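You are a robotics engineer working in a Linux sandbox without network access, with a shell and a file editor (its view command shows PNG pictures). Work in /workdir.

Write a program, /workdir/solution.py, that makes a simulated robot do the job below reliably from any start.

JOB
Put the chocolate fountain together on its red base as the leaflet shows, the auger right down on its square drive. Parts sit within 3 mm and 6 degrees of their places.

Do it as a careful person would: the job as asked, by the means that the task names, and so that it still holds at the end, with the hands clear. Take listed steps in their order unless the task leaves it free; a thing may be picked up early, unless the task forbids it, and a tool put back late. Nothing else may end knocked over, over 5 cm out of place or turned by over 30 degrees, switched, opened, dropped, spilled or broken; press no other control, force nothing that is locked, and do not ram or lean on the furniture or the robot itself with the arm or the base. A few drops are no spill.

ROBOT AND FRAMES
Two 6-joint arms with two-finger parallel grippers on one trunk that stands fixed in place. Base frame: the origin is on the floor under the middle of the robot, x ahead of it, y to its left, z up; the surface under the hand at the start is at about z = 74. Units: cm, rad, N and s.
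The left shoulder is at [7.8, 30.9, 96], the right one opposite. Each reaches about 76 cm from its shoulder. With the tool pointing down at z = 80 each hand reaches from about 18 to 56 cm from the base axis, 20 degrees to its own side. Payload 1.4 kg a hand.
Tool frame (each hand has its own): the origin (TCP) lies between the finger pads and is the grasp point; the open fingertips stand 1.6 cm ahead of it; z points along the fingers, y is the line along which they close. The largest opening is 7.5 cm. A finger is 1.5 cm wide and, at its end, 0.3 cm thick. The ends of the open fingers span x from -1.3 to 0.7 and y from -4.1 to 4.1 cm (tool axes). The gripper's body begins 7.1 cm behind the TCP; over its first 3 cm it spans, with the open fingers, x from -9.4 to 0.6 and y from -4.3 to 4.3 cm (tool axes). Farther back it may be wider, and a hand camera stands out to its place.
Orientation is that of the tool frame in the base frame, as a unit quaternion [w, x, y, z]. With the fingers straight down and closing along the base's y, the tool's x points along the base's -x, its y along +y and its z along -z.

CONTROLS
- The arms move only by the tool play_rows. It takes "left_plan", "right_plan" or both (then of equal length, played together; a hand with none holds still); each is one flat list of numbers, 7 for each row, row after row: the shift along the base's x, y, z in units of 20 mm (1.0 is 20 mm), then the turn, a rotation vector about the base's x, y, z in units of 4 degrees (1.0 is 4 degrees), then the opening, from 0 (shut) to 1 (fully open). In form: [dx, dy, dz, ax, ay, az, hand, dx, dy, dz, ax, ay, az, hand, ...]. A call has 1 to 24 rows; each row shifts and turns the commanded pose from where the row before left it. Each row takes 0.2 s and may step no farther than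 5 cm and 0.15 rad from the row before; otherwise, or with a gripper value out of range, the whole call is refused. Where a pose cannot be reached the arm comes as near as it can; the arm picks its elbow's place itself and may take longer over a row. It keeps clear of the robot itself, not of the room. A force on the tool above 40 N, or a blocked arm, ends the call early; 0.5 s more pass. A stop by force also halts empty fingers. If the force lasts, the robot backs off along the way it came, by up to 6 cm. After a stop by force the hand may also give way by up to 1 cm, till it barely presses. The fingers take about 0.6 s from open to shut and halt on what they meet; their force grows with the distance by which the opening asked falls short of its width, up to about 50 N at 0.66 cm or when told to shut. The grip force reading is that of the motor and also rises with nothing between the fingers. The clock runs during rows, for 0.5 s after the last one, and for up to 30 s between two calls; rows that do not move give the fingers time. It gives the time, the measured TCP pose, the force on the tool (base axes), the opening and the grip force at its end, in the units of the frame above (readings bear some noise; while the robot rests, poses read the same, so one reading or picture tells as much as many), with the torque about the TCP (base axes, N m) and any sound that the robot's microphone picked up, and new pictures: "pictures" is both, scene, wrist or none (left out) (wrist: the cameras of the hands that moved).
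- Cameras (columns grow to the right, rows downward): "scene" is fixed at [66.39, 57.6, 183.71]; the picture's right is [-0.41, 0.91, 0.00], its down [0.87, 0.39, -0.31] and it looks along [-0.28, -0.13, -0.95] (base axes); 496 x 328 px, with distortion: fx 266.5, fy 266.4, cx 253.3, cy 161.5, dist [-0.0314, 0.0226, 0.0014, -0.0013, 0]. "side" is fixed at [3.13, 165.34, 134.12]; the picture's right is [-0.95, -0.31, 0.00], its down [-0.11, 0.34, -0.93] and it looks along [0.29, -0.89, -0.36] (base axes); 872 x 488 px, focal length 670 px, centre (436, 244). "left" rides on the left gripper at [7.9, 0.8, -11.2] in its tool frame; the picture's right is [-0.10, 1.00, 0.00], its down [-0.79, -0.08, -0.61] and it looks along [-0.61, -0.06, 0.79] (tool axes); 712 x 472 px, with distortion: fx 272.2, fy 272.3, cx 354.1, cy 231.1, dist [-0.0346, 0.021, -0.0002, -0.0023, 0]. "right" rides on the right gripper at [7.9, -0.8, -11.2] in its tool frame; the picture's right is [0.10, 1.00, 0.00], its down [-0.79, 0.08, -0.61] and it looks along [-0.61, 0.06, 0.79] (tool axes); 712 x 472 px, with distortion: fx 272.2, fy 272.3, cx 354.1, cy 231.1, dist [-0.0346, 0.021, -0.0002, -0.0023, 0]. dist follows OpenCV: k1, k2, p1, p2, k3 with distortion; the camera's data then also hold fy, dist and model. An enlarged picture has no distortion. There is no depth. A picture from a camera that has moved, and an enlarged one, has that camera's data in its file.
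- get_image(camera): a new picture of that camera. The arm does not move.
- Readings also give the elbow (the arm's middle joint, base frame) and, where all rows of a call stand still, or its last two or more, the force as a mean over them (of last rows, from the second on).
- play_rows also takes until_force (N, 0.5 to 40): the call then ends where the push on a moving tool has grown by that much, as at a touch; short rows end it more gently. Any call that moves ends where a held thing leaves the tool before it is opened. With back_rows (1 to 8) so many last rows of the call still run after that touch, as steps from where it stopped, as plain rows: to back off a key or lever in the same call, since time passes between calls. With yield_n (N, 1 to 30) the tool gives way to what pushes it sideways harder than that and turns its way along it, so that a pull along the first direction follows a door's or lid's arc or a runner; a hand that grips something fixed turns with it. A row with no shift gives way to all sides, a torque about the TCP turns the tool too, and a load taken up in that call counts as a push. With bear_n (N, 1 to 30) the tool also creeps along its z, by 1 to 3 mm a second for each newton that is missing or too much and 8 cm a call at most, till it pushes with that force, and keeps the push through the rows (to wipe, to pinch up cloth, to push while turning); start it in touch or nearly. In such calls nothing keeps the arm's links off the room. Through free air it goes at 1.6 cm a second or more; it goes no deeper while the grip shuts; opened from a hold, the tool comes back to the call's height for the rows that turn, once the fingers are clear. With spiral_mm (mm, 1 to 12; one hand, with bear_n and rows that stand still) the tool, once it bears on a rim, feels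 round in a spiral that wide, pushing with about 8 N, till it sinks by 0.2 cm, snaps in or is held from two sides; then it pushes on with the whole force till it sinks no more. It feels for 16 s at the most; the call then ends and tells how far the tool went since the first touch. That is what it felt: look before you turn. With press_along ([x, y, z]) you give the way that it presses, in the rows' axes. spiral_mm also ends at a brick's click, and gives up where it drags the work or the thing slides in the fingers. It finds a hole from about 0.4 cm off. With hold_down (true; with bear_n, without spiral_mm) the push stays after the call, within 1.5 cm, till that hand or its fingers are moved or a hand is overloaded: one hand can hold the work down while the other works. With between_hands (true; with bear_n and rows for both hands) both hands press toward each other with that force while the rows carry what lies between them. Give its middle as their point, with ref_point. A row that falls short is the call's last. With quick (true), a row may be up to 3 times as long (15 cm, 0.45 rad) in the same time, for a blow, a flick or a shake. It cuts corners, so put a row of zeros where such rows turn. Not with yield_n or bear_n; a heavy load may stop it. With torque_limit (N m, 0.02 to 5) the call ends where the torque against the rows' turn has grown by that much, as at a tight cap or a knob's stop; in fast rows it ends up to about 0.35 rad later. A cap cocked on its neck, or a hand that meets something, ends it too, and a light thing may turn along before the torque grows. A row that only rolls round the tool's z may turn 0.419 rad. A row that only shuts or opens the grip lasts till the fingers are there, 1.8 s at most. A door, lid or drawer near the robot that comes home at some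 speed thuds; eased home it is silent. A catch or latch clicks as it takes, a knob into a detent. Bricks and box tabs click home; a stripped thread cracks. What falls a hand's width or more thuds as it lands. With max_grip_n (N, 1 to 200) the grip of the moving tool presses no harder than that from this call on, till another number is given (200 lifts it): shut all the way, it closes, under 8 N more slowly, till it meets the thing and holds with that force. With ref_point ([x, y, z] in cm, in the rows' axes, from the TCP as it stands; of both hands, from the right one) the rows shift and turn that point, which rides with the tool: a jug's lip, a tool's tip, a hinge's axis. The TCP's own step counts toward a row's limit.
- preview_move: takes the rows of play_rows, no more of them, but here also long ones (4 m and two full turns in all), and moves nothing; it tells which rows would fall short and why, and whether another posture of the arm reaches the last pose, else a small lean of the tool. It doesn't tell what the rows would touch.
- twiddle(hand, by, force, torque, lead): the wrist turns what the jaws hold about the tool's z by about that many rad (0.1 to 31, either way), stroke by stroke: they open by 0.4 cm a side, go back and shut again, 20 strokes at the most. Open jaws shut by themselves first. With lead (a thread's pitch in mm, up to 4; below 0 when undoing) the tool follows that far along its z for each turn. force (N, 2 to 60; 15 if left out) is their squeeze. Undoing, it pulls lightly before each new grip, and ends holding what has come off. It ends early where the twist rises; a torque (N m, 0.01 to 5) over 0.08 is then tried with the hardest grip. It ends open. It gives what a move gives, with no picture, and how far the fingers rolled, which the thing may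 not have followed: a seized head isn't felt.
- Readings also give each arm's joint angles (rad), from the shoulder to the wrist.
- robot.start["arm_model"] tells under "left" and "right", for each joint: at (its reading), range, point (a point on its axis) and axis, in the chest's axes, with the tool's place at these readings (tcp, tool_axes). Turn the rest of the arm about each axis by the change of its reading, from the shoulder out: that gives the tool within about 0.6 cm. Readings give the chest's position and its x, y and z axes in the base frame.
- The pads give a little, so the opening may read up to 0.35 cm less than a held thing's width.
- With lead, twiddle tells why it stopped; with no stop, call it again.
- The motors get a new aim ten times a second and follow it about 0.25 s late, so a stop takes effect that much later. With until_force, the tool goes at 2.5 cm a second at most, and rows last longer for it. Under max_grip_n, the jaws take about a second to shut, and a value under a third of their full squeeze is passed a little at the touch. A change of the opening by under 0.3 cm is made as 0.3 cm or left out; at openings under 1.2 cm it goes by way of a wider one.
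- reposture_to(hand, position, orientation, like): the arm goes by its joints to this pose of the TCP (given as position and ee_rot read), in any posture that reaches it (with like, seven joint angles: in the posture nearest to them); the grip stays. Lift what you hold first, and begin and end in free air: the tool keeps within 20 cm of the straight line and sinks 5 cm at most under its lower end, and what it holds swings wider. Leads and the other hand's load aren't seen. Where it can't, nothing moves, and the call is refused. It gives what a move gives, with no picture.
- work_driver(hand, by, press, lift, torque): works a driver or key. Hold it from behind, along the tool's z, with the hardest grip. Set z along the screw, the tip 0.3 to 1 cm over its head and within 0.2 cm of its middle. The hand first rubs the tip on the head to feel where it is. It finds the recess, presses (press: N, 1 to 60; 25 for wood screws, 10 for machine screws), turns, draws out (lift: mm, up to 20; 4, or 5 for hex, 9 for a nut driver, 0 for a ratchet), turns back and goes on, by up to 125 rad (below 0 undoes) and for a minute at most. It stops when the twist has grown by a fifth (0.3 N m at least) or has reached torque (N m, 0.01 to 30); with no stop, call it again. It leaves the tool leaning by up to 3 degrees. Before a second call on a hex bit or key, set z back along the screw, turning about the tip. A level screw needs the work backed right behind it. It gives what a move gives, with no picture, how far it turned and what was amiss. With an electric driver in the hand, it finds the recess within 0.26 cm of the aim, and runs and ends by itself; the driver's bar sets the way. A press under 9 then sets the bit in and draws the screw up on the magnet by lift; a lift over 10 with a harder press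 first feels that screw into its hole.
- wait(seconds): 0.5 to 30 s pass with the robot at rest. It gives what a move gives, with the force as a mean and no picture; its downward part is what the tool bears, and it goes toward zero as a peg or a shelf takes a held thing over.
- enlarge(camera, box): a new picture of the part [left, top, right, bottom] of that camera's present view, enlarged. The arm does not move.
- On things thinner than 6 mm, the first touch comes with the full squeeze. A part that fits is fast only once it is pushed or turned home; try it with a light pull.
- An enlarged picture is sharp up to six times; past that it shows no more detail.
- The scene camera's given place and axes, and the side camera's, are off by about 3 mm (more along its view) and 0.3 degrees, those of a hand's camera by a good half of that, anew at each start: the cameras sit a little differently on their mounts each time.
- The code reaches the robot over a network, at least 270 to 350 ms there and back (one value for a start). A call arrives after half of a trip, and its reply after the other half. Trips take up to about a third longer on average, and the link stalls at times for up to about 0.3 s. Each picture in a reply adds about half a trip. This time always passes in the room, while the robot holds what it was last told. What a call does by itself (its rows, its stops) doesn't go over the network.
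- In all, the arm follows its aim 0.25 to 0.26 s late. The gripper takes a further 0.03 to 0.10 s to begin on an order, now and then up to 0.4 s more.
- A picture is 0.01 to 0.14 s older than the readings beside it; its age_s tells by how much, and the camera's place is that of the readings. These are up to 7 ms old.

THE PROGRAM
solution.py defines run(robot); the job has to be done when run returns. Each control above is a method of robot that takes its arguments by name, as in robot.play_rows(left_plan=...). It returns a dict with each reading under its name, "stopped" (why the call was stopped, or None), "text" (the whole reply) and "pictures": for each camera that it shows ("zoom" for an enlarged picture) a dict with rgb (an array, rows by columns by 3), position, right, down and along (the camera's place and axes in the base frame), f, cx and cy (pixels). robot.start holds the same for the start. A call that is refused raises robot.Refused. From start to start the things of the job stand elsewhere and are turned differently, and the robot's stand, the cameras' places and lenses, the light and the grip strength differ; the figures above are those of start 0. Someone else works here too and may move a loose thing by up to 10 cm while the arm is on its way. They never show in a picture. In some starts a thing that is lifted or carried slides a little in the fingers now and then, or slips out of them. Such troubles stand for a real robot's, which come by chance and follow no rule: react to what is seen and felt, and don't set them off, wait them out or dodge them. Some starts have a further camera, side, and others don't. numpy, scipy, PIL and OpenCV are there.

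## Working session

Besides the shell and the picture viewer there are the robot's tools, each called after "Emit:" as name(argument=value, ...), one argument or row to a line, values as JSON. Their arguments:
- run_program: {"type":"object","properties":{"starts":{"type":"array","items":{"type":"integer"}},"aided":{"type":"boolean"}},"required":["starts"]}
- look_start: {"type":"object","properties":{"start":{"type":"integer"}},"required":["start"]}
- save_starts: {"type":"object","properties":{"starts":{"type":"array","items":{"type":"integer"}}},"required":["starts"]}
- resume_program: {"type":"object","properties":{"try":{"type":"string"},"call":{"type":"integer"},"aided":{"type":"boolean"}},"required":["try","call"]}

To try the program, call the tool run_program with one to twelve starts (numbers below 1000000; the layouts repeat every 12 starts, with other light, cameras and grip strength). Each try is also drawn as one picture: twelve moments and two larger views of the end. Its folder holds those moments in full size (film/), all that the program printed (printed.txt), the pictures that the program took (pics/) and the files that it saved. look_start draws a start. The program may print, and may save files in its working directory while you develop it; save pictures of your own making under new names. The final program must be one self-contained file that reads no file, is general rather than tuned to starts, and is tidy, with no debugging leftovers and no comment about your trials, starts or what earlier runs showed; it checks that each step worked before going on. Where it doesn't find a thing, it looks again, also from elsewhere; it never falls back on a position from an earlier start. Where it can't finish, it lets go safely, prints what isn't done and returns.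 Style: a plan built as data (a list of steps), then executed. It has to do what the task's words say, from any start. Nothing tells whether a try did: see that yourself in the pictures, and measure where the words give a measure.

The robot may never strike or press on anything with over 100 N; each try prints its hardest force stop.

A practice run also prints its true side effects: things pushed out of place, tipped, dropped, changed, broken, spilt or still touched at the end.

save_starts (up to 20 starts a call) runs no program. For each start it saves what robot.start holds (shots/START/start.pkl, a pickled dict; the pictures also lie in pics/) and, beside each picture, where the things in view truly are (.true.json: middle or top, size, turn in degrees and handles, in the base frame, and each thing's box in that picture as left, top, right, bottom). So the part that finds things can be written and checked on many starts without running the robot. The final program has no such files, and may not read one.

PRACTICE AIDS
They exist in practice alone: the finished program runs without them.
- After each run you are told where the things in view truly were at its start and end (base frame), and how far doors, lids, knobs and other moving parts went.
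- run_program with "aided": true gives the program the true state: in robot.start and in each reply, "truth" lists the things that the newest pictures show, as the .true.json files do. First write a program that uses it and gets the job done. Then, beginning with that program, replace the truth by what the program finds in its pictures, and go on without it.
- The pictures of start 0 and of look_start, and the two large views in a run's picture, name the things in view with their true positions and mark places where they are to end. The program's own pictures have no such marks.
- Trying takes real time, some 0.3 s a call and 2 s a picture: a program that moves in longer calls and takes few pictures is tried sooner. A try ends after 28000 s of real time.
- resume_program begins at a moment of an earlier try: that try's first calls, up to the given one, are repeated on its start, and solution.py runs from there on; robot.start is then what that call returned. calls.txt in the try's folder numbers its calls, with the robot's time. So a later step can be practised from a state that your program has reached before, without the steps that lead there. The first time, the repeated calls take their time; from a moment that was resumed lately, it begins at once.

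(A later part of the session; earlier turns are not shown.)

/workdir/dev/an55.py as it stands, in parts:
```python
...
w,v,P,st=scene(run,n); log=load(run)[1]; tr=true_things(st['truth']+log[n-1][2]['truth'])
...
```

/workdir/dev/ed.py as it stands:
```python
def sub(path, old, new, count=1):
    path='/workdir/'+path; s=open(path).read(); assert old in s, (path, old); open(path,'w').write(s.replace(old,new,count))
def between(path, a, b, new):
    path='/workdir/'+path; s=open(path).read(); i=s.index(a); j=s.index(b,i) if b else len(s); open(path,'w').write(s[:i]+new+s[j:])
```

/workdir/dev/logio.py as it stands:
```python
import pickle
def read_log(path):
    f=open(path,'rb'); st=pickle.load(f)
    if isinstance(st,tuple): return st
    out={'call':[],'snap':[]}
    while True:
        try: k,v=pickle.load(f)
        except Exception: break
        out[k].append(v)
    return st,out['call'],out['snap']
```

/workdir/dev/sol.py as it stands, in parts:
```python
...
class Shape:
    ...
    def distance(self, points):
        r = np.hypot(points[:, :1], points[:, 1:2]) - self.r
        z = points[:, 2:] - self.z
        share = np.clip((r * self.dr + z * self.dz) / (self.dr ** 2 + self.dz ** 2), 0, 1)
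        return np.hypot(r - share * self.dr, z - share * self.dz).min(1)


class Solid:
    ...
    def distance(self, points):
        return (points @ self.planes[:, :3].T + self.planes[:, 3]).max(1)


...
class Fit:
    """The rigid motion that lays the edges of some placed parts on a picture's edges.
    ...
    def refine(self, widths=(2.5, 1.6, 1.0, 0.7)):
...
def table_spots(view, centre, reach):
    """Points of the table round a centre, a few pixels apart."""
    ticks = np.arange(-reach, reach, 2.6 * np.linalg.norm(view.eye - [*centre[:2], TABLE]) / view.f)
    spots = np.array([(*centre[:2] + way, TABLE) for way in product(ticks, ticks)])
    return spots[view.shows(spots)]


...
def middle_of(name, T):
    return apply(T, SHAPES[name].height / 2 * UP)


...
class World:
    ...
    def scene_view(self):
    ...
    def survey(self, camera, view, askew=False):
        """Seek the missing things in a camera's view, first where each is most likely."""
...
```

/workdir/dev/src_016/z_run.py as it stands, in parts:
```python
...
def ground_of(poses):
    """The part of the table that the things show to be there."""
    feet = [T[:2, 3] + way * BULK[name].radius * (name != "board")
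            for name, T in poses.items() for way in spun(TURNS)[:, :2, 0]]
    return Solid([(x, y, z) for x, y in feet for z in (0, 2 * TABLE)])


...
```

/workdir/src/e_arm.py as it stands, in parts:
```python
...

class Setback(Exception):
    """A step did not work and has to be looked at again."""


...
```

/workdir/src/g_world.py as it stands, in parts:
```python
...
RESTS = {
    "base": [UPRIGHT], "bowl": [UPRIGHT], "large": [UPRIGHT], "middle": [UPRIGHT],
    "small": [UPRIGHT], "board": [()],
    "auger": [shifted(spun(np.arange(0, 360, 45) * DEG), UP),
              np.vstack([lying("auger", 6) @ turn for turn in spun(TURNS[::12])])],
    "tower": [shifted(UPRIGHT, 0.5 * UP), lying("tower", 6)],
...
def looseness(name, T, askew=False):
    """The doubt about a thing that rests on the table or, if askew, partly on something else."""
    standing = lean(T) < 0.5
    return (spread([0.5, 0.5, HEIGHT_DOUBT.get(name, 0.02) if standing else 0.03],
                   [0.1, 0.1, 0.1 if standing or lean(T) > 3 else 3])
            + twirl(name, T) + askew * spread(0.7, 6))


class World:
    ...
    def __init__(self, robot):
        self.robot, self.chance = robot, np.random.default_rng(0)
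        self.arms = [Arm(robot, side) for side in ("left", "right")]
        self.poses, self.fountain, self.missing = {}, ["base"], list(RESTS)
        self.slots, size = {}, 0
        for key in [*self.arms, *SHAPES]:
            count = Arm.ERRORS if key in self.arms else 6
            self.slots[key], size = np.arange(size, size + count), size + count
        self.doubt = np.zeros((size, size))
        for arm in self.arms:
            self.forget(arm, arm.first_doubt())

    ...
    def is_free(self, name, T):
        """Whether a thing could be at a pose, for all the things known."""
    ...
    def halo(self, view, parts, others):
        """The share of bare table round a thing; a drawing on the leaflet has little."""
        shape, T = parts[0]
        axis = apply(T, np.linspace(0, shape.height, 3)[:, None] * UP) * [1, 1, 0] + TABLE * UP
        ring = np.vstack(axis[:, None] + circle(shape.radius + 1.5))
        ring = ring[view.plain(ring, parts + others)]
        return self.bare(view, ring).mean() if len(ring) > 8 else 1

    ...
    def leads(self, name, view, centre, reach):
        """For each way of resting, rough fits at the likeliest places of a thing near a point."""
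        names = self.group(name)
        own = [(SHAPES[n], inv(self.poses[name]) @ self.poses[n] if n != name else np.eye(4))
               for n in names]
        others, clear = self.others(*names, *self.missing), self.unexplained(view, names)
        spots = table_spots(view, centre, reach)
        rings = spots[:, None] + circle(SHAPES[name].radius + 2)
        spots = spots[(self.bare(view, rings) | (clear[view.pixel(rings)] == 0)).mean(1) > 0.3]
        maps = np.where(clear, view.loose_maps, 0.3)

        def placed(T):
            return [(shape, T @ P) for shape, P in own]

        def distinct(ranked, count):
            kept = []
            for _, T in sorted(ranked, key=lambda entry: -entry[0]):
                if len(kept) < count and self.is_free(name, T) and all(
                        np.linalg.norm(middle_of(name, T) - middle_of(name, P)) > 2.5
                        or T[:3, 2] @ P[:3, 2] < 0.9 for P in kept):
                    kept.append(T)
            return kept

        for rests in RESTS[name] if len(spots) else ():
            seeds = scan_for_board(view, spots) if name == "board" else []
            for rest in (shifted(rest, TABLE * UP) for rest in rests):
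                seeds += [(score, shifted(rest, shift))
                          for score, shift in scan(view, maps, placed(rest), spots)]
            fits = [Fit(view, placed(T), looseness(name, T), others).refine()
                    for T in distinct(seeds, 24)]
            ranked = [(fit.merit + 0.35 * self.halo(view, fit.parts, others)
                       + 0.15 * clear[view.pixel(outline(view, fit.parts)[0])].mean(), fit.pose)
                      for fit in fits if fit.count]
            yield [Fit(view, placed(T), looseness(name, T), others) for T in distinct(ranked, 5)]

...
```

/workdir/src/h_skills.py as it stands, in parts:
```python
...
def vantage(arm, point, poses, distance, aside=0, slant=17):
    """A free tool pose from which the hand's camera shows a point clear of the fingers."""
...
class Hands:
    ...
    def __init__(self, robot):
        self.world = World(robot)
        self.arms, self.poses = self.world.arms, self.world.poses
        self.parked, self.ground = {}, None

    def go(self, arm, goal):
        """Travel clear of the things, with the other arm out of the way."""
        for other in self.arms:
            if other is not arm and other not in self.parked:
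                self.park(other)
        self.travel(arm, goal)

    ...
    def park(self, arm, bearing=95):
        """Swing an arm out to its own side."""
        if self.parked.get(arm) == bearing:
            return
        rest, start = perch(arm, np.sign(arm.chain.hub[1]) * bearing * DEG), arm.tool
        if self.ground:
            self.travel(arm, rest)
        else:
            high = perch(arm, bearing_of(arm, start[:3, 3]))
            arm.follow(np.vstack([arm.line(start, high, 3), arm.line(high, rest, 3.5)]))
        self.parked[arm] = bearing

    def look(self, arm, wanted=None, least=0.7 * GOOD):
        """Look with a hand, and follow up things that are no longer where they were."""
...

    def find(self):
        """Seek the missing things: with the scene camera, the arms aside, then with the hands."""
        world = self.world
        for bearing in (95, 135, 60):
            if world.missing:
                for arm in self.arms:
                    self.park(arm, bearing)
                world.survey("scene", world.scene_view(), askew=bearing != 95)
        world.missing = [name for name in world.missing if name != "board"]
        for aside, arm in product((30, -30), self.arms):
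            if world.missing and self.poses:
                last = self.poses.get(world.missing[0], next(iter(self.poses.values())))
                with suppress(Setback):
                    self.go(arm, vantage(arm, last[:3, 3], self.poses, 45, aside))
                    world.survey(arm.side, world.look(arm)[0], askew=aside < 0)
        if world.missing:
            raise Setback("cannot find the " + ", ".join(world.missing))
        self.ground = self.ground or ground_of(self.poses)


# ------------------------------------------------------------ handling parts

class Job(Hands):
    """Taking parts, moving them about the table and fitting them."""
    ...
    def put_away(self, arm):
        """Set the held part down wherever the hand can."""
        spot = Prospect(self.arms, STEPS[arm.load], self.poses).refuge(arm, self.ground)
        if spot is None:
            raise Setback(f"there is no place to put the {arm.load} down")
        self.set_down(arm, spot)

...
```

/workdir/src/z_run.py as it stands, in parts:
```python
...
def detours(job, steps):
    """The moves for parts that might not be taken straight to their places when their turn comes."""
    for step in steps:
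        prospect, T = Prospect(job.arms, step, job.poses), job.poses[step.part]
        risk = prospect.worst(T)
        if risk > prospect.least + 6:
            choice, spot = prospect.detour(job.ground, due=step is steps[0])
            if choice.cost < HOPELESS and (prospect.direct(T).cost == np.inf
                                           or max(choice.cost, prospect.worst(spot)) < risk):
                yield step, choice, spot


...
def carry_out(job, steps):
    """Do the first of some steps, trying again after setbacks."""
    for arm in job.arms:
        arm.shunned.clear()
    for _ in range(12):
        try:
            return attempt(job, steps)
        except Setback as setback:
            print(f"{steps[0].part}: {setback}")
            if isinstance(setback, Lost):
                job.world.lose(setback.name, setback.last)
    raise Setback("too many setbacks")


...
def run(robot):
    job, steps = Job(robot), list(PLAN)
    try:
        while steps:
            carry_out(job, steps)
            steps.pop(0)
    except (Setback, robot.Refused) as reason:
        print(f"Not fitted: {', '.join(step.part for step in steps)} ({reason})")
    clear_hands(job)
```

```bash
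cd /workdir && cat src/f_planner.py; cat dev/seedtest.py dev/an40.py dev/an55.py dev/hook.py
```

```text
# ---------------------------------------------------------------- planning

TURNS = np.arange(36) * 10 * DEG
HOPELESS = 40
COLUMN = Shape([(0, 0, 0), (6, 0, 0), (6, 14, 0), (0, 14, 0)])
ROBOT = [(Post([(12, 52, 0), (12, 52, 7)]), pose([3.7, 0, 82.4])),
         (COLUMN, pose([6, 30, 88])), (COLUMN, pose([6, -30, 88]))]

Choice = namedtuple("Choice", "cost arm grasp grip", defaults=[None] * 3)


def backed(tools, share=1.0):
    """Tool poses drawn up and a little back, clear of what lay between the fingers."""
    way, across = 6 * UP - tools[..., :3, 2] * [1.5, 1.5, 0], tools[..., :3, 1]
    return shifted(tools, share * (way - across * (way * across).sum(-1, keepdims=True)))


def seat_of(step, poses):
    """Where a part is to end."""
    guide = "drive" if step.part == "auger" and "drive" in poses else "base"
    return pose([*poses[step.onto][:2, 3], poses["base"][2, 3] + step.seat],
                rot(yaw(poses[guide]) * UP))


def rise_of(step, T, poses):
    """How far a part has to be lifted from a pose to come free."""
    on_base = np.hypot(*(T[:2, 3] - poses["base"][:2, 3])) < 2
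    return max(2.6, on_base * (poses["base"][2, 3] + step.gates[0][0] + 1.3 - T[2, 3]))


def grasps_of(step):
    """Tool poses in the part's frame, by kind and turn; each kind's cost and grip."""
    grips, first = zip(*(
        (grip, pose(grip.point, tool_axes(0, tilt * DEG) @ rot(roll * DEG * UP))
         @ pose(np.negative(grip.touch)))
        for grip in step.grips for tilt in grip.tilts for roll in grip.rolls))
    return spun(TURNS) @ np.array(first)[:, None], 0.25 * np.arange(len(grips)), grips


def room(arm, tools, width, poses, close=(), load=None):
    """The least gap that each tool pose leaves: to the things, and to the table and close things."""
    centres, radii = arm.balls(tools, width)
    if load is not None:
        shape, hold = load
        rims = np.vstack([spun(TURNS[::2])[:, :3, :3] @ (r, 0, z) for r, z in zip(shape.r, shape.z) if r])
        points = apply(hold, rims) @ tools[:, :3, :3].swapaxes(1, 2) + tools[:, None, :3, 3]
        centres, radii = np.concatenate([centres, points], 1), np.r_[radii, np.full(len(rims), 0.1)]
    gaps = np.array([np.full(len(tools), 9.0), (centres[..., 2] - radii).min(1) - TABLE])
    for name, shape, T in [*((n, BULK[n], T) for n, T in poses.items()), *((None, *r) for r in ROBOT)]:
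        own = apply(inv(T), centres)
        near = (np.hypot(own[..., 0], own[..., 1]) - radii < shape.radius + 5) & (
            abs(own[..., 2] - shape.height / 2) - radii < shape.height / 2 + 5)
        gap = np.full(near.shape, 9.0)
        gap[near] = shape.distance(own[near])
        kind = int(name in close)
        gaps[kind] = np.minimum(gaps[kind], (gap - radii).min(1))
    return gaps


def strain(arm, tools):
    """The cost of the arm's postures; infinite where it cannot take them."""
    q, stretch = arm.solve(tools)
    leeway = np.minimum(q - arm.chain.limits[0], arm.chain.limits[1] - q).min(1)
    cost = (0.8 / np.maximum(stretch, 0.1) + 0.1 / np.maximum(leeway, 0.01)
            + 0.6 * (q[:, 4] - np.pi / 2) ** 2 + 0.2 * q[:, 5] ** 2)
    return np.where((stretch > 0.15) & (leeway > 0.05), cost, np.inf)


def handling(arm, step, T, tools, grip, poses):
    """The cost of taking or leaving a part at a pose with each of some tool poses."""
    rise = rise_of(step, T, poses)
    others = {name: P for name, P in poses.items() if name != step.part}
    ways = [(backed(tools, share), {**others, step.part: T}) for share in (0, 0.5, 1)]
    ways += [(shifted(tools, share * rise * UP), others) for share in (0.5, 1)]
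    cost = np.max([strain(arm, way) for way, _ in ways], 0) + 3 * abs(tools[:, 2, 1])
    for failed in arm.shunned:
        cost += 2 * (np.linalg.norm(tools[:, :3, :3] - failed[:3, :3], axis=(1, 2)) < 0.2)
    crowding = np.zeros(len(tools))
    for way, things in ways:
        free = np.isfinite(cost + crowding)
        if free.any():
            wide, tight = room(arm, way[free], gape(grip), things, [step.part])
            crowding[free] = np.maximum(crowding[free], np.where(
                (wide > 0.5) & (tight > 0), 0.6 * np.maximum(2.2 - wide, 0) ** 2, np.inf))
    return cost + crowding


def grasp_costs(arm, step, T, poses, wanted=None):
    """The cost of handling a part at a pose, by kind of grasp and turn."""
    grasps, _, grips = grasps_of(step)
    costs = np.full(grasps.shape[:2], np.inf)
    for grip in step.grips:
        kinds = np.array([g is grip for g in grips]) & (True if wanted is None else wanted)
        if kinds.any():
            costs[kinds] = handling(arm, step, T, (T @ grasps[kinds]).reshape(-1, 4, 4), grip,
                                    poses).reshape(-1, len(TURNS))
    return costs


def cheapest(arm, step, costs):
    grasps, liking, grips = grasps_of(step)
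    costs = costs + liking[:, None]
    kind, turn = np.unravel_index(costs.argmin(), costs.shape)
    return Choice(costs[kind, turn], arm, grasps[kind, turn], grips[kind])


def seating_costs(arm, step, poses):
    """The cost of putting a part in its place, by the grasp that holds it."""
    costs = grasp_costs(arm, step, seat_of(step, poses), poses)
    period = len(TURNS) // 4 if step.part == "auger" and "drive" in poses else 1
    return np.min([np.roll(costs, k, 1) for k in range(0, len(TURNS), period)], 0)


def best_turn(arm, step, T, poses, by=5):
    """How to turn a held part about its axis to leave it at a pose: the cost and the turn."""
    turns = spun(np.arange(0, 360, by) * DEG)
    costs = handling(arm, step, T, T @ turns @ inv(arm.hold), arm.grip, poses)
    return costs.min(), turns[costs.argmin()]


def seating_turn(arm, step, poses):
    return best_turn(arm, step, seat_of(step, poses), poses, 90 if step.twists else 5)


def ground_of(poses):
    """The part of the table that the things show to be there."""
    feet = [T[:2, 3] + way * BULK[name].radius * (name != "board")
            for name, T in poses.items() for way in spun(TURNS)[:, :2, 0]]
    return Solid([(x, y, z) for x, y in feet for z in (0, 2 * TABLE)])


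def free_spots(name, radius, poses, ground):
    """Spots that lie on the table's known ground and leave a part clear of other things."""
    spots = np.array([(x, y, TABLE) for x in range(20, 80, 3) for y in range(-60, 90, 3)])
    spots = spots[ground.distance(spots) < 0.5 - min(radius, 3.5)]
    for other, T in poses.items():
        for height in (0.5, 2, 4) if other != name else ():
            spots = spots[BULK[other].distance(apply(inv(T), spots + height * UP)) > radius + 2]
            spots = spots[np.hypot(*(spots - middle_of(other, T))[:, :2].T) > radius + 2]
    return spots


class Prospect:
    """The ways to bring a part to its place, once the parts before it are in theirs."""

    def __init__(self, arms, step, poses):
        self.arms, self.step, self.poses, self.later = arms, step, poses, dict(poses)
        for earlier in PLAN[:list(STEPS).index(step.part)]:
            self.later[earlier.part] = seat_of(earlier, self.later)
        self.seating = {arm: seating_costs(arm, step, self.later) for arm in arms}
        self.least = min(costs.min() for costs in self.seating.values())

    def direct(self, T, error=0):
        """The best grasp that takes the part from a pose straight to its place."""
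        things = {name: shifted(P, error) for name, P in self.later.items()}
        return min((cheapest(arm, self.step, costs + grasp_costs(
            arm, self.step, shifted(T, error), things, np.isfinite(costs).any(1)))
            for arm, costs in self.seating.items()), key=lambda choice: choice.cost)

    def worst(self, T):
        """The cost of that, should the robot stand a little off from where it seems to."""
        return max(self.direct(T, error).cost for error in circle(1.5, 5))

    def stopover(self, T, able, leaving, ground, may_lie=True):
        """The best choice that leaving(pose) offers for a pose on the table, and that pose."""
        name, best = self.step.part, (Choice(np.inf), None)
        placing = [arm for arm in self.arms if np.isfinite(self.seating[arm]).any()] or able
        ways = [(UPRIGHT, BULK[name].radius, 12, 50)]
        if name in SIDE and may_lie:
            ways.append((lying(name, 30), max(BULK[name].height / 2, 3), 3, 12))
        for rests, radius, fewest, most in ways:
            spots = free_spots(name, radius, self.poses, ground)
            awkward = 0.15 * np.linalg.norm(spots - T[:3, 3], axis=1)
            for group in (able, placing):
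                far = np.array([np.hypot(*(spots - arm.chain.hub)[:, :2].T) for arm in group])
                awkward += np.maximum(abs(far - 48) - 10, 0).min(0)
            for rank, spot in enumerate(spots[np.argsort(awkward)][:most]):
                for rest in rests:
                    P = shifted(rest, spot - middle_of(name, rest) * [1, 1, 0])
                    choice = leaving(P)
                    if choice.cost + min(self.least, HOPELESS) < best[0].cost:
                        cost = choice.cost + min(self.direct(P).cost, HOPELESS)
                        if cost < best[0].cost:
                            best = choice._replace(cost=cost), P
                if rank >= fewest and best[0].cost < HOPELESS:
                    return best
        return best

    def detour(self, ground, due):
        """The best grasp and pose for first moving the part to where it can be taken later on."""
        step = self.step._replace(grips=self.step.grips + self.step.spares)
        T = self.poses[step.part]
        taking = {arm: grasp_costs(arm, step, T, self.poses) for arm in self.arms}
        able = [arm for arm in self.arms if np.isfinite(taking[arm]).any()]

        def leaving(P):
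            return min((cheapest(arm, step, taking[arm] + grasp_costs(
                arm, step, P, self.poses, np.isfinite(taking[arm]).any(1)).min(1)[:, None])
                for arm in able), key=lambda choice: choice.cost)

        if not able:
            return Choice(np.inf), None
        return self.stopover(T, able, leaving, ground, may_lie=due or lean(T) > 0.5)

    def refuge(self, arm, ground):
        """The best pose on the table for the part as a hand holds it."""
        return self.stopover(arm.held, [arm], lambda P: Choice(
            best_turn(arm, self.step, P, self.poses)[0]), ground)[1]


def waypoints(arm, ends):
    """Poses that a way between two others might pass: above them, and scattered round them."""
    hub, chance, tools = arm.chain.hub, np.random.default_rng(0), []
    for T in ends:
        out = (T[:3, 3] - hub) * [1, 1, 0]
        for radius, height in product((99, 60, 50, 40), np.arange(T[2, 3] + 3, 122, 3)):
            inward = out * min(0, radius / np.linalg.norm(out) - 1)
            tools.append(shifted(T, (height - T[2, 3]) * UP + inward))
        for size in np.linspace(0.2, 1, 70):
            swivel, turn, tip, far, high = size * chance.uniform(-1, 1, 5)
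            R = rot(0.8 * turn * UP) @ T[:3, :3] @ rot([0, 0.5 * tip, 0])
            point = T[:3, 3] + unit(out) * 7 * (far - size) + (14 * size + 12 * high) * UP
            tools.append(about(hub, rot(0.5 * swivel * UP)) @ pose(point, R))
    return np.array(tools)


def route(arm, goal, poses):
    """A short path of tool poses that keeps the arm and its load clear of the things."""
    ends = np.array([arm.tool, goal])

    def gaps(tools):
        wide, low = room(arm, tools, arm.width, poses, load=arm.burden)
        return np.minimum(wide, low + 0.5)

    def free(tools, margin):
        away = np.linalg.norm(tools[:, None, :3, 3] - ends[:, :3, 3], axis=2)
        need = np.minimum((at_ends - 0.3 + 0.06 * margin * away).min(1), margin)
        return (np.isfinite(strain(arm, tools)) | (away.min(1) < 2.5)) & (gaps(tools) >= need)

    at_ends, passes = gaps(ends), waypoints(arm, ends)
    for margin in arm.margin * np.array([1, 0.7, 0.45]):
        nodes = np.vstack([ends, passes[free(passes, margin)]])
        places = np.c_[nodes[:, :3, 3], 6 * nodes[:, :3, :3].reshape(-1, 9)]
        lengths, lines = np.linalg.norm(places[:, None] - places, axis=2) + 4, {}
        while len(lines) < 600:
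            way, before = [1], dijkstra(lengths, indices=0, return_predecessors=True)[1]
            while way[0] > 0:
                way.insert(0, before[way[0]])
            if way[0] < 0:
                break
            legs = list(zip(way, way[1:]))
            for a, b in set(legs) - set(lines):
                lines[a, b] = arm.line(nodes[a], nodes[b], 2.8, 0.12)
                if not free(lines[a, b], margin).all():
                    lengths[a, b] = np.inf
                    lengths[a, 2:] += 0.5 * (a > 1)
                    lengths[2:, b] += 0.5 * (b > 1)
            if all(lengths[leg] < np.inf for leg in legs):
                return np.vstack([lines[leg] for leg in legs])
    raise Setback(f"the {arm.side} arm finds no free way")
from an44 import *
def truth_pose(t):
    return np.array(t['centre'][:2])
runs=sys.argv[1:]
for run in runs:
    w,v,P,st=scene(run,5); log=load(run)[1]; tr={NAMES[t['name']]:t for t in st['truth']+log[4][2]['truth'] if t['name'] in NAMES}; out=[]; t0=time.time()
    for name in list(w.missing):
        true=np.array(tr[name]['centre'][:2]); got=None
        place=(w.poses['board'][:3,3],14) if name=='auger' else WHOLE_TABLE
        for g,leads in enumerate(w.leads(name,v,*place)):
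            if name=='tower' and g==0 and tr[name]['tilt']>45: continue
            d=[np.linalg.norm(middle_of(name,f.pose)[:2]-true) for f in leads]
            hit=[i for i,x in enumerate(d) if x<1.6]
            if hit: got=leads[hit[0]]
            out.append(f"{name}:{hit[:2] if name=='tower' else hit[:1]}"); break
        if got: w.adopt(name,got)
    print(run,' '.join(o for o in out if not o.endswith(':[0]')),f'{time.time()-t0:.0f}s',flush=True)
from util import *
def setup(run,n):
    st,log,snaps,pic=load(run)
    n0,side,snap=[s for s in snaps if s[0]<n][-1]
    w=world_at(st,snap); w.missing=[]; a=[x for x in w.arms if x.side==side][0]
    if a.load: a.grip=STEPS[a.load].grips[0]._replace(width=min(a.width,STEPS[a.load].grips[0].width))
    for i in range(n0,n-1): a.heed(log[i][2])
    w.drift(a); v=View(pic(n)); v.pose=a.tool@a.mount; v.riders=[(x,inv(a.mount)) for x in gripper_solids(a.width)]
    return w,a,v
if __name__=='__main__':
  ims=[]
  for run,n,name in (('18/128',48,'bowl'),('18/128',50,'bowl'),('17/8',45,'bowl'),('17/8',47,'bowl')):
    w,a,v=setup(run,n); f,sl=w.predict(a,v,name); sd=np.sqrt(np.diag(f.prior)); 
    g=f.search(); h=Fit(v,f.start,f.prior+spread(.4,1.2),f.others).search()
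    print(run,n,'sd',sd[:3],sd[3:]/DEG,'|',round(g.merit,2),g.twist[:3],g.twist[3:]/DEG,'|',round(h.merit,2),h.twist[:3],h.twist[3:]/DEG, a.q)
    ims.append(paint(v,g.parts,f.others,k=1))
  tile(ims,'/tmp/a.png',2)
from an44 import *
run,n=sys.argv[1],int(sys.argv[2]); name='tower'
w,v,P,st=scene(run,n); log=load(run)[1]; tr=true_things(st['truth']+log[n-1][2]['truth'])
for k in list(w.missing):
    if k==name: break
    w.poses[k]=shifted(tr[k],[-.2,.3,0]); w.missing.remove(k)
seeds=[]; _s=scan
def sc(view,maps,parts,spots):
    r=_s(view,maps,parts,spots); seeds.extend((s,shifted(parts[0][1],sh)) for s,sh in r); sc.maps=maps; sc.spots=spots; return r
sol.scan=sc
for leads in w.leads(name,v,*WHOLE_TABLE):
    seeds.sort(key=lambda s:-s[0]); d=[np.linalg.norm(middle_of('tower',T)[:2]-[33,-24]) for s,T in seeds]
    print([(i,round(float(seeds[i][0]),2),round(float(d[i]),1)) for i in range(len(d)) if d[i]<2][:6],[round(float(s),2) for s,_ in seeds[:10]])
    print([(middle_of('tower',f.pose).round(),round(f.refine().merit,2)) for f in leads])
    im=draw(v,[],k=2)
    for s,T in seeds[:25]: im=draw(v,[(SHAPES['tower'],T)],im,k=2)
    seeds.clear()
m=cv2.resize((sc.maps.max(0)*255).astype(np.uint8),None,fx=2,fy=2); m=np.dstack([m]*3)
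for p in v.project(sc.spots)*2: m[int(p[1]),int(p[0])]=(255,0,0)
tile([im,m,draw(v,[],k=2)],'/tmp/a.png',2,.9)


# ---- development hook
import pickle, time, os, traceback
import builtins
_TRACE = []
def tprint(*a):
    if not _TRACE: _TRACE.append(open('trace.txt', 'w'))
    builtins.print(*a, file=_TRACE[0], flush=True)
def print(*a):
    builtins.print(*a); tprint('###', *a)
class Tap:
    def __init__(s, robot):
        s.r, s.start, s.Refused, s.log, s.truth, s.n = robot, robot.start, robot.Refused, [], {}, 0
        s.file = open('log.pkl', 'wb'); pickle.dump(robot.start, s.file); s.note(robot.start); s.spent = {}; s.time = 0; s.last = robot.start
    def note(s, r):
        for t in r.get('truth') or []: s.truth[t['name']] = t
        s.fresh = {t['name'] for t in r.get('truth') or []}
    def __getattr__(s, name):
        def call(**k):
            t0 = time.time(); r = getattr(s.r, name)(**k); s.n += 1; s.spent[name] = s.spent.get(name, 0) + time.time() - t0
            if r.get('pictures'): s.note(r)
            keep = dict(r); keep['pictures'] = {c: {**p, 'rgb': cv2.imencode('.png', p['rgb'])[1]} for c, p in (r.get('pictures') or {}).items()}
            pickle.dump(('call', (name, k, keep)), s.file); s.last = r; s.time = r.get('time_s', getattr(s, 'time', 0))
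            if r.get('stopped'): print('   STOPPED', s.n, r['stopped'][:70])
            return r
        return call
LONG={'base':'fountain base','bowl':'fountain bowl','auger':'fountain auger','tower':'fountain tower','large':'large fountain tier','middle':'middle fountain tier','small':'small fountain tier','crown':'fountain crown','board':'peg board'}
def versus(tap, name, T):
    t = tap.truth.get(LONG.get(name))
    if t is None or name == 'drive': return ''
    c = apply(T, [0, 0, t['size'][2] / 2]); g = np.array(t['centre'], float)
    if name == 'base': g[:2] += rot([0, 0, t['yaw'] * DEG])[:2, 1] * 0.4
    return f"err{np.round(c - g, 2).tolist()} tilt {lean(T) / DEG:.1f}/{t['tilt']}" + (f" yaw {wrap(yaw(T) - t['yaw'] * DEG) / DEG:.0f}" if name in ('auger', 'board') else '')
def overlay(view, fits, fn):
    im = cv2.resize(np.clip((view.image / 16) ** 2 - 12, 0, 255).astype(np.uint8), None, fx=1.5, fy=1.5, interpolation=cv2.INTER_CUBIC)
    for name, (parts, others, col, txt) in fits.items():
        p, _ = outline(view, parts, others)
        px = (view.project(p) + .5) * 1.5 - .5
        for a in px: cv2.circle(im, tuple((a * 16).astype(int)), 8, col, -1, cv2.LINE_AA, 4)
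        if len(px): cv2.putText(im, txt, tuple(px.mean(0).astype(int)), 0, .45, (255, 255, 0), 1, cv2.LINE_AA)
    cv2.putText(im, fn, (4, 14), 0, .5, (255, 255, 0), 1, cv2.LINE_AA)
    cv2.imwrite(fn, im[..., ::-1], [cv2.IMWRITE_JPEG_QUALITY, 85])
def snapshot(w):
    return dict(poses=dict(w.poses), doubt=w.doubt.copy(), fountain=list(w.fountain), arms=[{k: copy(v) for k, v in a.__dict__.items() if k not in ('robot', 'chain', 'grip')} for a in w.arms])
SNAPS = []
_look = World.look
def look(self, arm, *a, **k):
    tap = self.robot; pickle.dump(('snap', (tap.n, arm.side, snapshot(self))), tap.file); before = arm.tool; hold = arm.hold
    view, fits = _look(self, arm, *a, **k)
    d = arm.tool[:3, 3] - before[:3, 3]
    tprint(f"  look {tap.n} {arm.side[0]} w{arm.width} {np.round(arm.tool[:3, 3], 1).tolist()} corr {np.round(d, 2).tolist()} {np.linalg.norm(rotvec(arm.tool[:3, :3] @ before[:3, :3].T)) / DEG:.2f}deg", ' '.join(f"{n}:{f.support:.2f}/{f.count}" for n, f in fits.items()))
    if arm.load and hold is not None:
        T = arm.tool @ arm.hold
        tprint(f"      held {arm.load} off seat {np.round((T - seat_of(next(s for s in PLAN if s.part == arm.load), self.poses))[:3, 3], 2).tolist()} moved {np.round(arm.tool[:3, :3] @ (arm.hold - hold)[:3, 3], 2).tolist()} {np.linalg.norm(rotvec(arm.hold[:3, :3] @ hold[:3, :3].T)) / DEG:.1f}deg", versus(tap, arm.load, T) if LONG[arm.load] in tap.fresh else '', '|', versus(tap, self.fountain[-1], self.poses[self.fountain[-1]]).split(' tilt')[0])
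    riders = view.riders; view.riders = riders[:4]; show = {}
    for n, f in fits.items():
        T = arm.tool @ arm.hold if n == arm.load else self.poses.get(n, f.pose)
        show[n] = ([(SHAPES[n], T)], self.others(n) + ([(SHAPES[arm.load], arm.tool @ arm.hold)] if arm.load and n != arm.load else []), (0, 255, 255) if n == arm.load else (255, 0, 255) if f.merit > .45 else (255, 0, 0), f"{n} {f.support:.2f}")
    overlay(view, show, f"look{tap.n:04d}.jpg"); view.riders = riders
    return view, fits
World.look = look
_search = Fit.search
def _hunt(self, name, *a, _h=World.hunt, **k):
    seen = []
    def search(f, *aa, **kk):
        r = _search(f, *aa, **kk); seen.append(r); return r
    Fit.search = search; t0 = time.time()
    try: ok = _h(self, name, *a, **k)
    finally: Fit.search = _search
    tprint(f"  hunt {self.robot.n} {name} {bool(ok)} {time.time() - t0:.1f}s", [(*np.round(f.pose[:2, 3]).astype(int).tolist(), round(float(f.merit), 2)) for f in seen], versus(self.robot, name, ok.pose) if ok else '')
    return ok
World.hunt = _hunt
def _trace(cls, name):
    f = getattr(cls, name)
    def g(self, *a, **k):
        tap = getattr(self, 'world', self).robot
        def s(x):
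            if isinstance(x, Choice): return f"{x.arm.side} t{np.arccos(-x.grasp[2, 2]) / DEG:.0f} c{x.cost:.1f} w{x.grip.width}"
            if isinstance(x, Step): return x.part
            if isinstance(x, Arm): return x.side
            if isinstance(x, np.ndarray): return np.round(x[:3, 3], 2).tolist() if x.shape == (4, 4) else ''
            return '' if callable(x) or isinstance(x, View) else round(x, 2) if isinstance(x, float) else x
        tprint(f"{name} {tap.n} t={getattr(tap, 'time', 0):.0f}", *[s(x) for x in a]); r = f(self, *a, **k)
        if name == 'read_turn': tprint('   turn', a[2], round(r.merit, 2), round(yaw(r.pose) / DEG % 90, 1), np.round(r.twist, 2), versus(tap, a[2], r.pose)); overlay(r.view, {'d': (r.parts, [], (255, 0, 255), '')}, f'look{tap.n:04d}_turn.jpg')
        return r
    setattr(cls, name, g)
for _n in 'take set_down lower put_away seat thread home inspect park chase read_twirl'.split(): _trace(Job, _n)
_trace(World, 'read_turn')
_carry = Arm.carry
def carry(self, T, pace=0.7, learn=True):
    _carry(self, T, pace, learn); d = self.held - T
    tprint(f"        carry {self.robot.n} z{T[2, 3] - 74:.2f} miss {np.round(d[:3, 3] * 10).astype(int).tolist()}{'' if learn else ' *'}")
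Arm.carry = carry
_run = run
def run(robot):
    tap = Tap(robot); t0 = time.time()
    try: _run(tap)
    except Exception: print(traceback.format_exc())
    finally:
        print(f'real {time.time() - t0:.0f}s calls {tap.n} cpu {time.process_time():.0f}', {k: round(v) for k, v in tap.spent.items()})
        tap.file.close()
```

```bash
cd /workdir && cat dev/an44.py dev/util.py | head -90; cd dev && timeout 300 python3 an55.py 19/140 5
```

```text
from util import *
import sol
class Cam(Stub):
    def get_image(s,camera): return {'pictures':{'scene':s.p}}
def scene(run,n):
    st,log,snaps,pic=load(run); r=Cam(st); r.p=pic(n); w=World(r)
    last=[l[2] for l in log[:n] if 'left_position' in l[2]][-1]
    for a in w.arms: a.heed({**last,"stopped":None})
    return w,w.scene_view(),true_things(st['truth']),st
if __name__=='__main__':
    w,v,P,st=scene('18/128',5)
    for n in ('base','bowl','large','middle','small','board','auger'): w.poses[n]=shifted(P[n],[-.15,.6,0])
    w.missing=['tower','crown']
    seeds=[]; _s=sol.scan
    def sc(view,maps,parts,spots):
        r=_s(view,maps,parts,spots); seeds.extend((s,shifted(parts[0][1],sh)) for s,sh in r); sc.maps=maps; sc.spots=spots; return r
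    sol.scan=sc
    for leads in w.leads('tower',v,*WHOLE_TABLE):
        seeds.sort(key=lambda s:-s[0]); d=[np.linalg.norm(middle_of('tower',T)[:2]-[33,-23.7]) for s,T in seeds]
        print([(i,round(seeds[i][0],2),round(d[i],1)) for i in range(len(d)) if d[i]<2][:6],[round(s,2) for s,_ in seeds[:10]])
        print([(middle_of('tower',f.pose).round(),round(f.merit,2),round(w.credit(v,f),2)) for f in leads])
        im=draw(v,[],k=2)
        for s,T in seeds[:25]: im=draw(v,[(SHAPES['tower'],T)],im,k=2)
        seeds.clear()
    m=cv2.resize((sc.maps.max(0)*255).astype(np.uint8),None,fx=2,fy=2); m=np.dstack([m]*3)
    for p in v.project(sc.spots)*2: m[int(p[1]),int(p[0])]=(255,0,0)
    tile([im,m],'/tmp/a.png',2,.8)
import sys,pickle,json,time,glob,os
sys.path.insert(0,'/workdir/dev')
from sol import *
from logio import read_log
from PIL import Image
np.set_printoptions(suppress=True,linewidth=200,precision=2)
NAMES={'fountain base':'base','fountain bowl':'bowl','fountain auger':'auger','fountain tower':'tower','large fountain tier':'large','middle fountain tier':'middle','small fountain tier':'small','fountain crown':'crown','peg board':'board'}
def true_things(lst):
    out={}
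    for t in lst:
        n=NAMES.get(t['name'])
        if n and t['tilt']<3: out[n]=pose([*t['centre'][:2],t['foot_top_z'][0]],rot([0,0,t['yaw']*DEG]))@pose([0,0.4*(n=='base'),0])
    return out
def read_pose(r,side):
    q=r[side+'_ee_rot']; return pose(r[side+'_position'],Rotation.from_quat([q[1],q[2],q[3],q[0]]).as_matrix())
def rgb_of(view): return np.clip((view.image/16)**2-12,0,255).astype(np.uint8)
def draw(view,parts,im=None,col=(255,0,255),k=1,others=()):
    if im is None: im=cv2.resize(rgb_of(view),None,fx=k,fy=k,interpolation=cv2.INTER_CUBIC)
    if parts:
        p,_=outline(view,parts,others,most=3000)
        for a in (view.project(p)+.5)*k-.5: cv2.circle(im,tuple((a*16).astype(int)),8,col,-1,cv2.LINE_AA,4)
    return im
def tile(ims,out,cols=2,scale=1):
    H=max(i.shape[0] for i in ims);W=max(i.shape[1] for i in ims);M=np.zeros((H*((len(ims)+cols-1)//cols),W*cols,3),np.uint8)
    for k,i in enumerate(ims): M[k//cols*H:k//cols*H+i.shape[0],k%cols*W:k%cols*W+i.shape[1]]=i
    if scale!=1: M=cv2.resize(M,None,fx=scale,fy=scale,interpolation=cv2.INTER_AREA)
    Image.fromarray(M).save(out)
def start_of(i):
    s=pickle.load(open(f'/workdir/shots/{i}/start.pkl','rb')); L={}
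    for f in glob.glob(f'/workdir/shots/{i}/pics/*.true.json'):
        for t in json.load(open(f))['things']: L[t['name']]=t
    s['truth']=list(L.values()); return s
class Stub:
    def __init__(s,start): s.start=start
def load(d):
    d=glob.glob('/workdir/runs/%03d_start%s'%(int(str(d).split('/')[0]),(str(d).split('/')+['*'])[1]))[0]
    st,log,snaps=read_log(d+'/log.pkl')
    def pic(n):
        """picture of call number n (1-based, as printed)"""
        p=dict(list(log[n-1][2]['pictures'].values())[0]); p['rgb']=cv2.imdecode(p['rgb'],1); return p
    return st,log,snaps,pic
def world_at(st,snap):
    w=World(Stub(st)); w.poses.update(snap['poses']); w.doubt=snap['doubt'].copy(); w.fountain=list(snap['fountain'])
    for a,d in zip(w.arms,snap['arms']): a.__dict__.update({k:copy(v) for k,v in d.items()})
    return w
def paint(view,parts,others=(),k=2,width=.7):
    im=cv2.resize(rgb_of(view),None,fx=k,fy=k,interpolation=cv2.INTER_CUBIC)
    p,t=outline(view,parts,others); px,n=in_picture(view,p,t); o,s=view.find_edges(px,n,2); l=(s*np.exp(-.5*(o/width)**2)).max(1)
    for a,v in zip((px+.5)*k-.5,l): cv2.circle(im,tuple((a*16).astype(int)),12,(int(255*(1-v)),0,int(255*v)),-1,cv2.LINE_AA,4)
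    return im
[(231, 0.16, 1.4)] [0.55, 0.51, 0.51, 0.5, 0.48, 0.45, 0.44, 0.44, 0.43, 0.42]
[(array([78., 20., 82.]), np.float64(0.52)), (array([42., 14., 82.]), np.float64(0.53)), (array([57., 28., 82.]), np.float64(0.34)), (array([ 32., -16.,  82.]), np.float64(0.38)), (array([38.,  1., 82.]), np.float64(0.35))]
[(143, 0.4, 1.6), (208, 0.39, 1.2), (270, 0.38, 1.2), (311, 0.37, 0.4), (314, 0.37, 0.5), (320, 0.37, 0.5)] [0.61, 0.6, 0.57, 0.55, 0.55, 0.54, 0.52, 0.52, 0.51, 0.5]
[(array([-19., -50.,  76.]), np.float64(0.46)), (array([ 34., -23.,  76.]), np.float64(0.48)), (array([-21.,  20.,  76.]), np.float64(0.39)), (array([ 83., -10.,  76.]), np.float64(0.5)), (array([82., -2., 76.]), np.float64(0.38))]
```

```bash
cd /workdir && cp -r src dev/src_019b && PYTHONPATH=dev python3 - <<'E'
from ed import *
sub('src/g_world.py','''        spots = table_spots(view, centre, reach)
        rings =''','''        spots = table_spots(view, centre, reach)
        spots = spots[(spots[:, 0] > 15) & (self.ground.distance(spots) < 25 if self.ground else True)]
        rings =''')
sub('src/g_world.py','''            for _, T in sorted(ranked, key=lambda entry: -entry[0]):
                if len(kept) < count and self.is_free(name, T) and all(
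                        np.linalg.norm(middle_of(name, T) - middle_of(name, P)) > 2.5
                        or T[:3, 2] @ P[:3, 2] < 0.9 for P in kept):
                    kept.append(T)
            return kept
''','''            for score, T in sorted(ranked, key=lambda entry: -entry[0]):
                if len(kept) < count and self.is_free(name, T) and all(
                        np.linalg.norm(middle_of(name, T) - middle_of(name, P)) > 2.5
                        or T[:3, 2] @ P[:3, 2] < 0.9 for _, P in kept):
                    kept.append((score, T))
            return kept
''')
sub('src/g_world.py','''            fits = [Fit(view, placed(T), looseness(name, T), others).refine()
                    for T in distinct(seeds, 24)]
''','''            seeds = [(score + 0.25 * min(self.halo(view, placed(T), others), 0.8), T)
                     for score, T in distinct(seeds, 80)]
            fits = [Fit(view, placed(T), looseness(name, T), others).refine()
                    for _, T in distinct(seeds, 24)]
''')
sub('src/g_world.py','''            yield [Fit(view, placed(T), looseness(name, T), others) for T in distinct(ranked, 5)]''',
'''            yield [Fit(view, placed(T), looseness(name, T), others) for _, T in distinct(ranked, 5)]''')
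sub('src/g_world.py','''        self.poses, self.fountain, self.missing = {}, ["base"], list(RESTS)
''','''        self.poses, self.fountain, self.missing, self.ground = {}, ["base"], list(RESTS), None
''')
E
sed -i 's/self\.parked, self\.ground = {}, None/self.parked = {}/; s/self\.ground = self\.ground or ground_of(self\.poses)/world.ground = world.ground or ground_of(self.poses)/; s/if self\.ground:/if self.world.ground:/; s/refuge(arm, self\.ground)/refuge(arm, self.world.ground)/' src/h_skills.py; sed -i 's/job\.ground/job.world.ground/' src/z_run.py; grep -n "ground" src/h_skills.py src/z_run.py src/g_world.py dev/*.py | grep -v "^dev/sol" | head -30; python3 build.py dev/hook.py; cd dev; timeout 300 python3 an55.py 19/140 5; ls ../runs | grep -E "^01[789]" | tr '\n' ' '
```

```text
src/h_skills.py:55:        if self.world.ground:
src/h_skills.py:115:        world.ground = world.ground or ground_of(self.poses)
src/h_skills.py:199:        spot = Prospect(self.arms, STEPS[arm.load], self.poses).refuge(arm, self.world.ground)
src/z_run.py:11:            choice, spot = prospect.detour(job.world.ground, due=step is steps[0])
src/g_world.py:41:        self.poses, self.fountain, self.missing, self.ground = {}, ["base"], list(RESTS), None
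src/g_world.py:248:        spots = spots[(spots[:, 0] > 15) & (self.ground.distance(spots) < 25 if self.ground else True)]
dev/an43.py:9:print(pr.detour(ground_of(P)))
dev/an51.py:14:    g=ground_of(world_at(st,load(run)[2][0][2]).poses)
dev/mc.py:7:    kind,name,seed=arg; rng=np.random.default_rng(seed); i=seed%12; s,P=layout(i); g=ground_of(P); info=[]
dev/mc.py:19:    ok,out=simulate(s,P,ground=g,event=event,last=7 if name=='base' else list(STEPS).index(name)+1)
dev/plantest.py:12:def simulate(s,P,first=0,last=7,ground=None,event=None):
dev/plantest.py:13:    j=J(); j.arms=[Arm(Stub(s),x) for x in('left','right')]; j.ground=ground or ground_of(P); j.poses=P; out=[]; ok=True
dev/routetest.py:10:    s,P=layout(i); arms=[Arm(Stub(s),x) for x in('left','right')]; ground=ground_of(P); out=[]
dev/routetest.py:26:        arrange(j,PLAN[k:],ground)
[(194, 0.16, 1.4)] [0.55, 0.51, 0.51, 0.48, 0.48, 0.45, 0.45, 0.44, 0.44, 0.42]
[(array([78., 20., 82.]), np.float64(0.52)), (array([75., 20., 82.]), np.float64(0.41)), (array([42., 14., 82.]), np.float64(0.53)), (array([57., 28., 82.]), np.float64(0.34)), (array([ 32., -16.,  82.]), np.float64(0.38))]
[(92, 0.4, 1.6), (145, 0.39, 1.2), (186, 0.38, 1.2), (229, 0.37, 0.4), (237, 0.37, 0.5), (247, 0.37, 0.5)] [0.5, 0.5, 0.5, 0.49, 0.49, 0.48, 0.48, 0.48, 0.47, 0.47]
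[(array([34., -4., 76.]), np.float64(0.65)), (array([ 33., -26.,  76.]), np.float64(0.49)), (array([ 32., -23.,  76.]), np.float64(0.5)), (array([ 34., -23.,  76.]), np.float64(0.48)), (array([85., 23., 76.]), np.float64(0.38))]
017_start2 017_start8 018_start128 018_start24 018_start25 018_start26 018_start27 018_start28 018_start29 018_start30 018_start31 018_start33 018_start34 018_start35 019_start140 019_start36 019_start37 019_start38 019_start39 019_start40 019_start41 019_start42 019_start43 019_start45 019_start46 019_start47 
```

```bash
cd /workdir && PYTHONPATH=dev python3 - <<'E'
from ed import *
between('src/h_skills.py','''    def find(self):''','''

# ------------------------------------------------------------ handling parts''','''    def seek(self, swivels):
        """Seek the missing things: with the scene camera, the arms aside, then with the hands."""
        world = self.world
        for bearing in swivels:
            if world.missing:
                for arm in self.arms:
                    self.park(arm, bearing)
                world.survey("scene", world.scene_view(), askew=bearing != swivels[0])
        world.missing = [name for name in world.missing if name != "board"]
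        for aside, arm in product((30, -30), self.arms):
            if world.missing and self.poses:
                last = self.poses.get(world.missing[0], next(iter(self.poses.values())))
                with suppress(Setback):
                    self.go(arm, vantage(arm, last[:3, 3], self.poses, 45, aside))
                    world.survey(arm.side, world.look(arm)[0], askew=aside < 0)

    def find(self):
        """Make sure that it is known where everything is."""
        for swivels in (95, 135, 60), (110, 75):
            self.seek(swivels)
        if self.world.missing:
            raise Stuck("cannot find the " + ", ".join(self.world.missing))
        self.world.ground = self.world.ground or ground_of(self.poses)
''')
sub('src/e_arm.py','''class Setback(Exception):''','''class Stuck(Exception):
    """The job cannot be finished."""


class Setback(Exception):''')
sub('src/z_run.py','raise Setback("too many setbacks")','raise Stuck("too many setbacks")')
sub('src/z_run.py','except (Setback, robot.Refused) as reason','except (Stuck, robot.Refused) as reason')
E
sed -i 's/j\.ground=ground or ground_of(P)/j.world=J(); j.world.ground=ground or ground_of(P)/' dev/plantest.py
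python3 build.py dev/hook.py; sed -n 90,125p src/h_skills.py; cd dev; (timeout 570 python3 seedtest.py 18/128 18/24 18/25 18/26 18/27 18/28 18/29 18/30 18/31 18/33 18/34 18/35 > /tmp/s1.txt &) ; timeout 560 python3 seedtest.py 17/8 19/140 19/36 19/37 19/38 19/39 19/40 19/41 19/42 19/43 19/45 19/46 19/47; sleep 5; cat /tmp/s1.txt
```

```text
    def calibrate(self, arm, name):
        """Learn an arm's errors from some looks before it goes near anything."""
        if arm.margin > Arm.CLOSE:
            for aside in (-25, 25):
                self.view_of(arm, name, 36, aside)
            arm.margin = Arm.CLOSE

    def seek(self, swivels):
        """Seek the missing things: with the scene camera, the arms aside, then with the hands."""
        world = self.world
        for bearing in swivels:
            if world.missing:
                for arm in self.arms:
                    self.park(arm, bearing)
                world.survey("scene", world.scene_view(), askew=bearing != swivels[0])
        world.missing = [name for name in world.missing if name != "board"]
        for aside, arm in product((30, -30), self.arms):
            if world.missing and self.poses:
                last = self.poses.get(world.missing[0], next(iter(self.poses.values())))
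                with suppress(Setback):
                    self.go(arm, vantage(arm, last[:3, 3], self.poses, 45, aside))
                    world.survey(arm.side, world.look(arm)[0], askew=aside < 0)

    def find(self):
        """Make sure that it is known where everything is."""
        for swivels in (95, 135, 60), (110, 75):
            self.seek(swivels)
        if self.world.missing:
            raise Stuck("cannot find the " + ", ".join(self.world.missing))
        self.world.ground = self.world.ground or ground_of(self.poses)


# ------------------------------------------------------------ handling parts

class Job(Hands):
17/8 tower:[0, 1] 14s
19/140 tower:[2, 3] 14s
19/36 tower:[2] 5s
19/37  6s
19/38  6s
19/39  6s
19/40 tower:[] 5s
19/41  5s
19/42 auger:[2] 6s
19/43  6s
19/45  7s
19/46  6s
19/47 tower:[1] 6s
18/128 tower:[2] 15s
18/24  5s
18/25  6s
18/26  6s
18/27  5s
18/28 auger:[1] 6s
18/29  5s
18/30  6s
18/31 auger:[] 6s
18/33  6s
18/34 tower:[3] 6s
18/35 tower:[1] 6s
```

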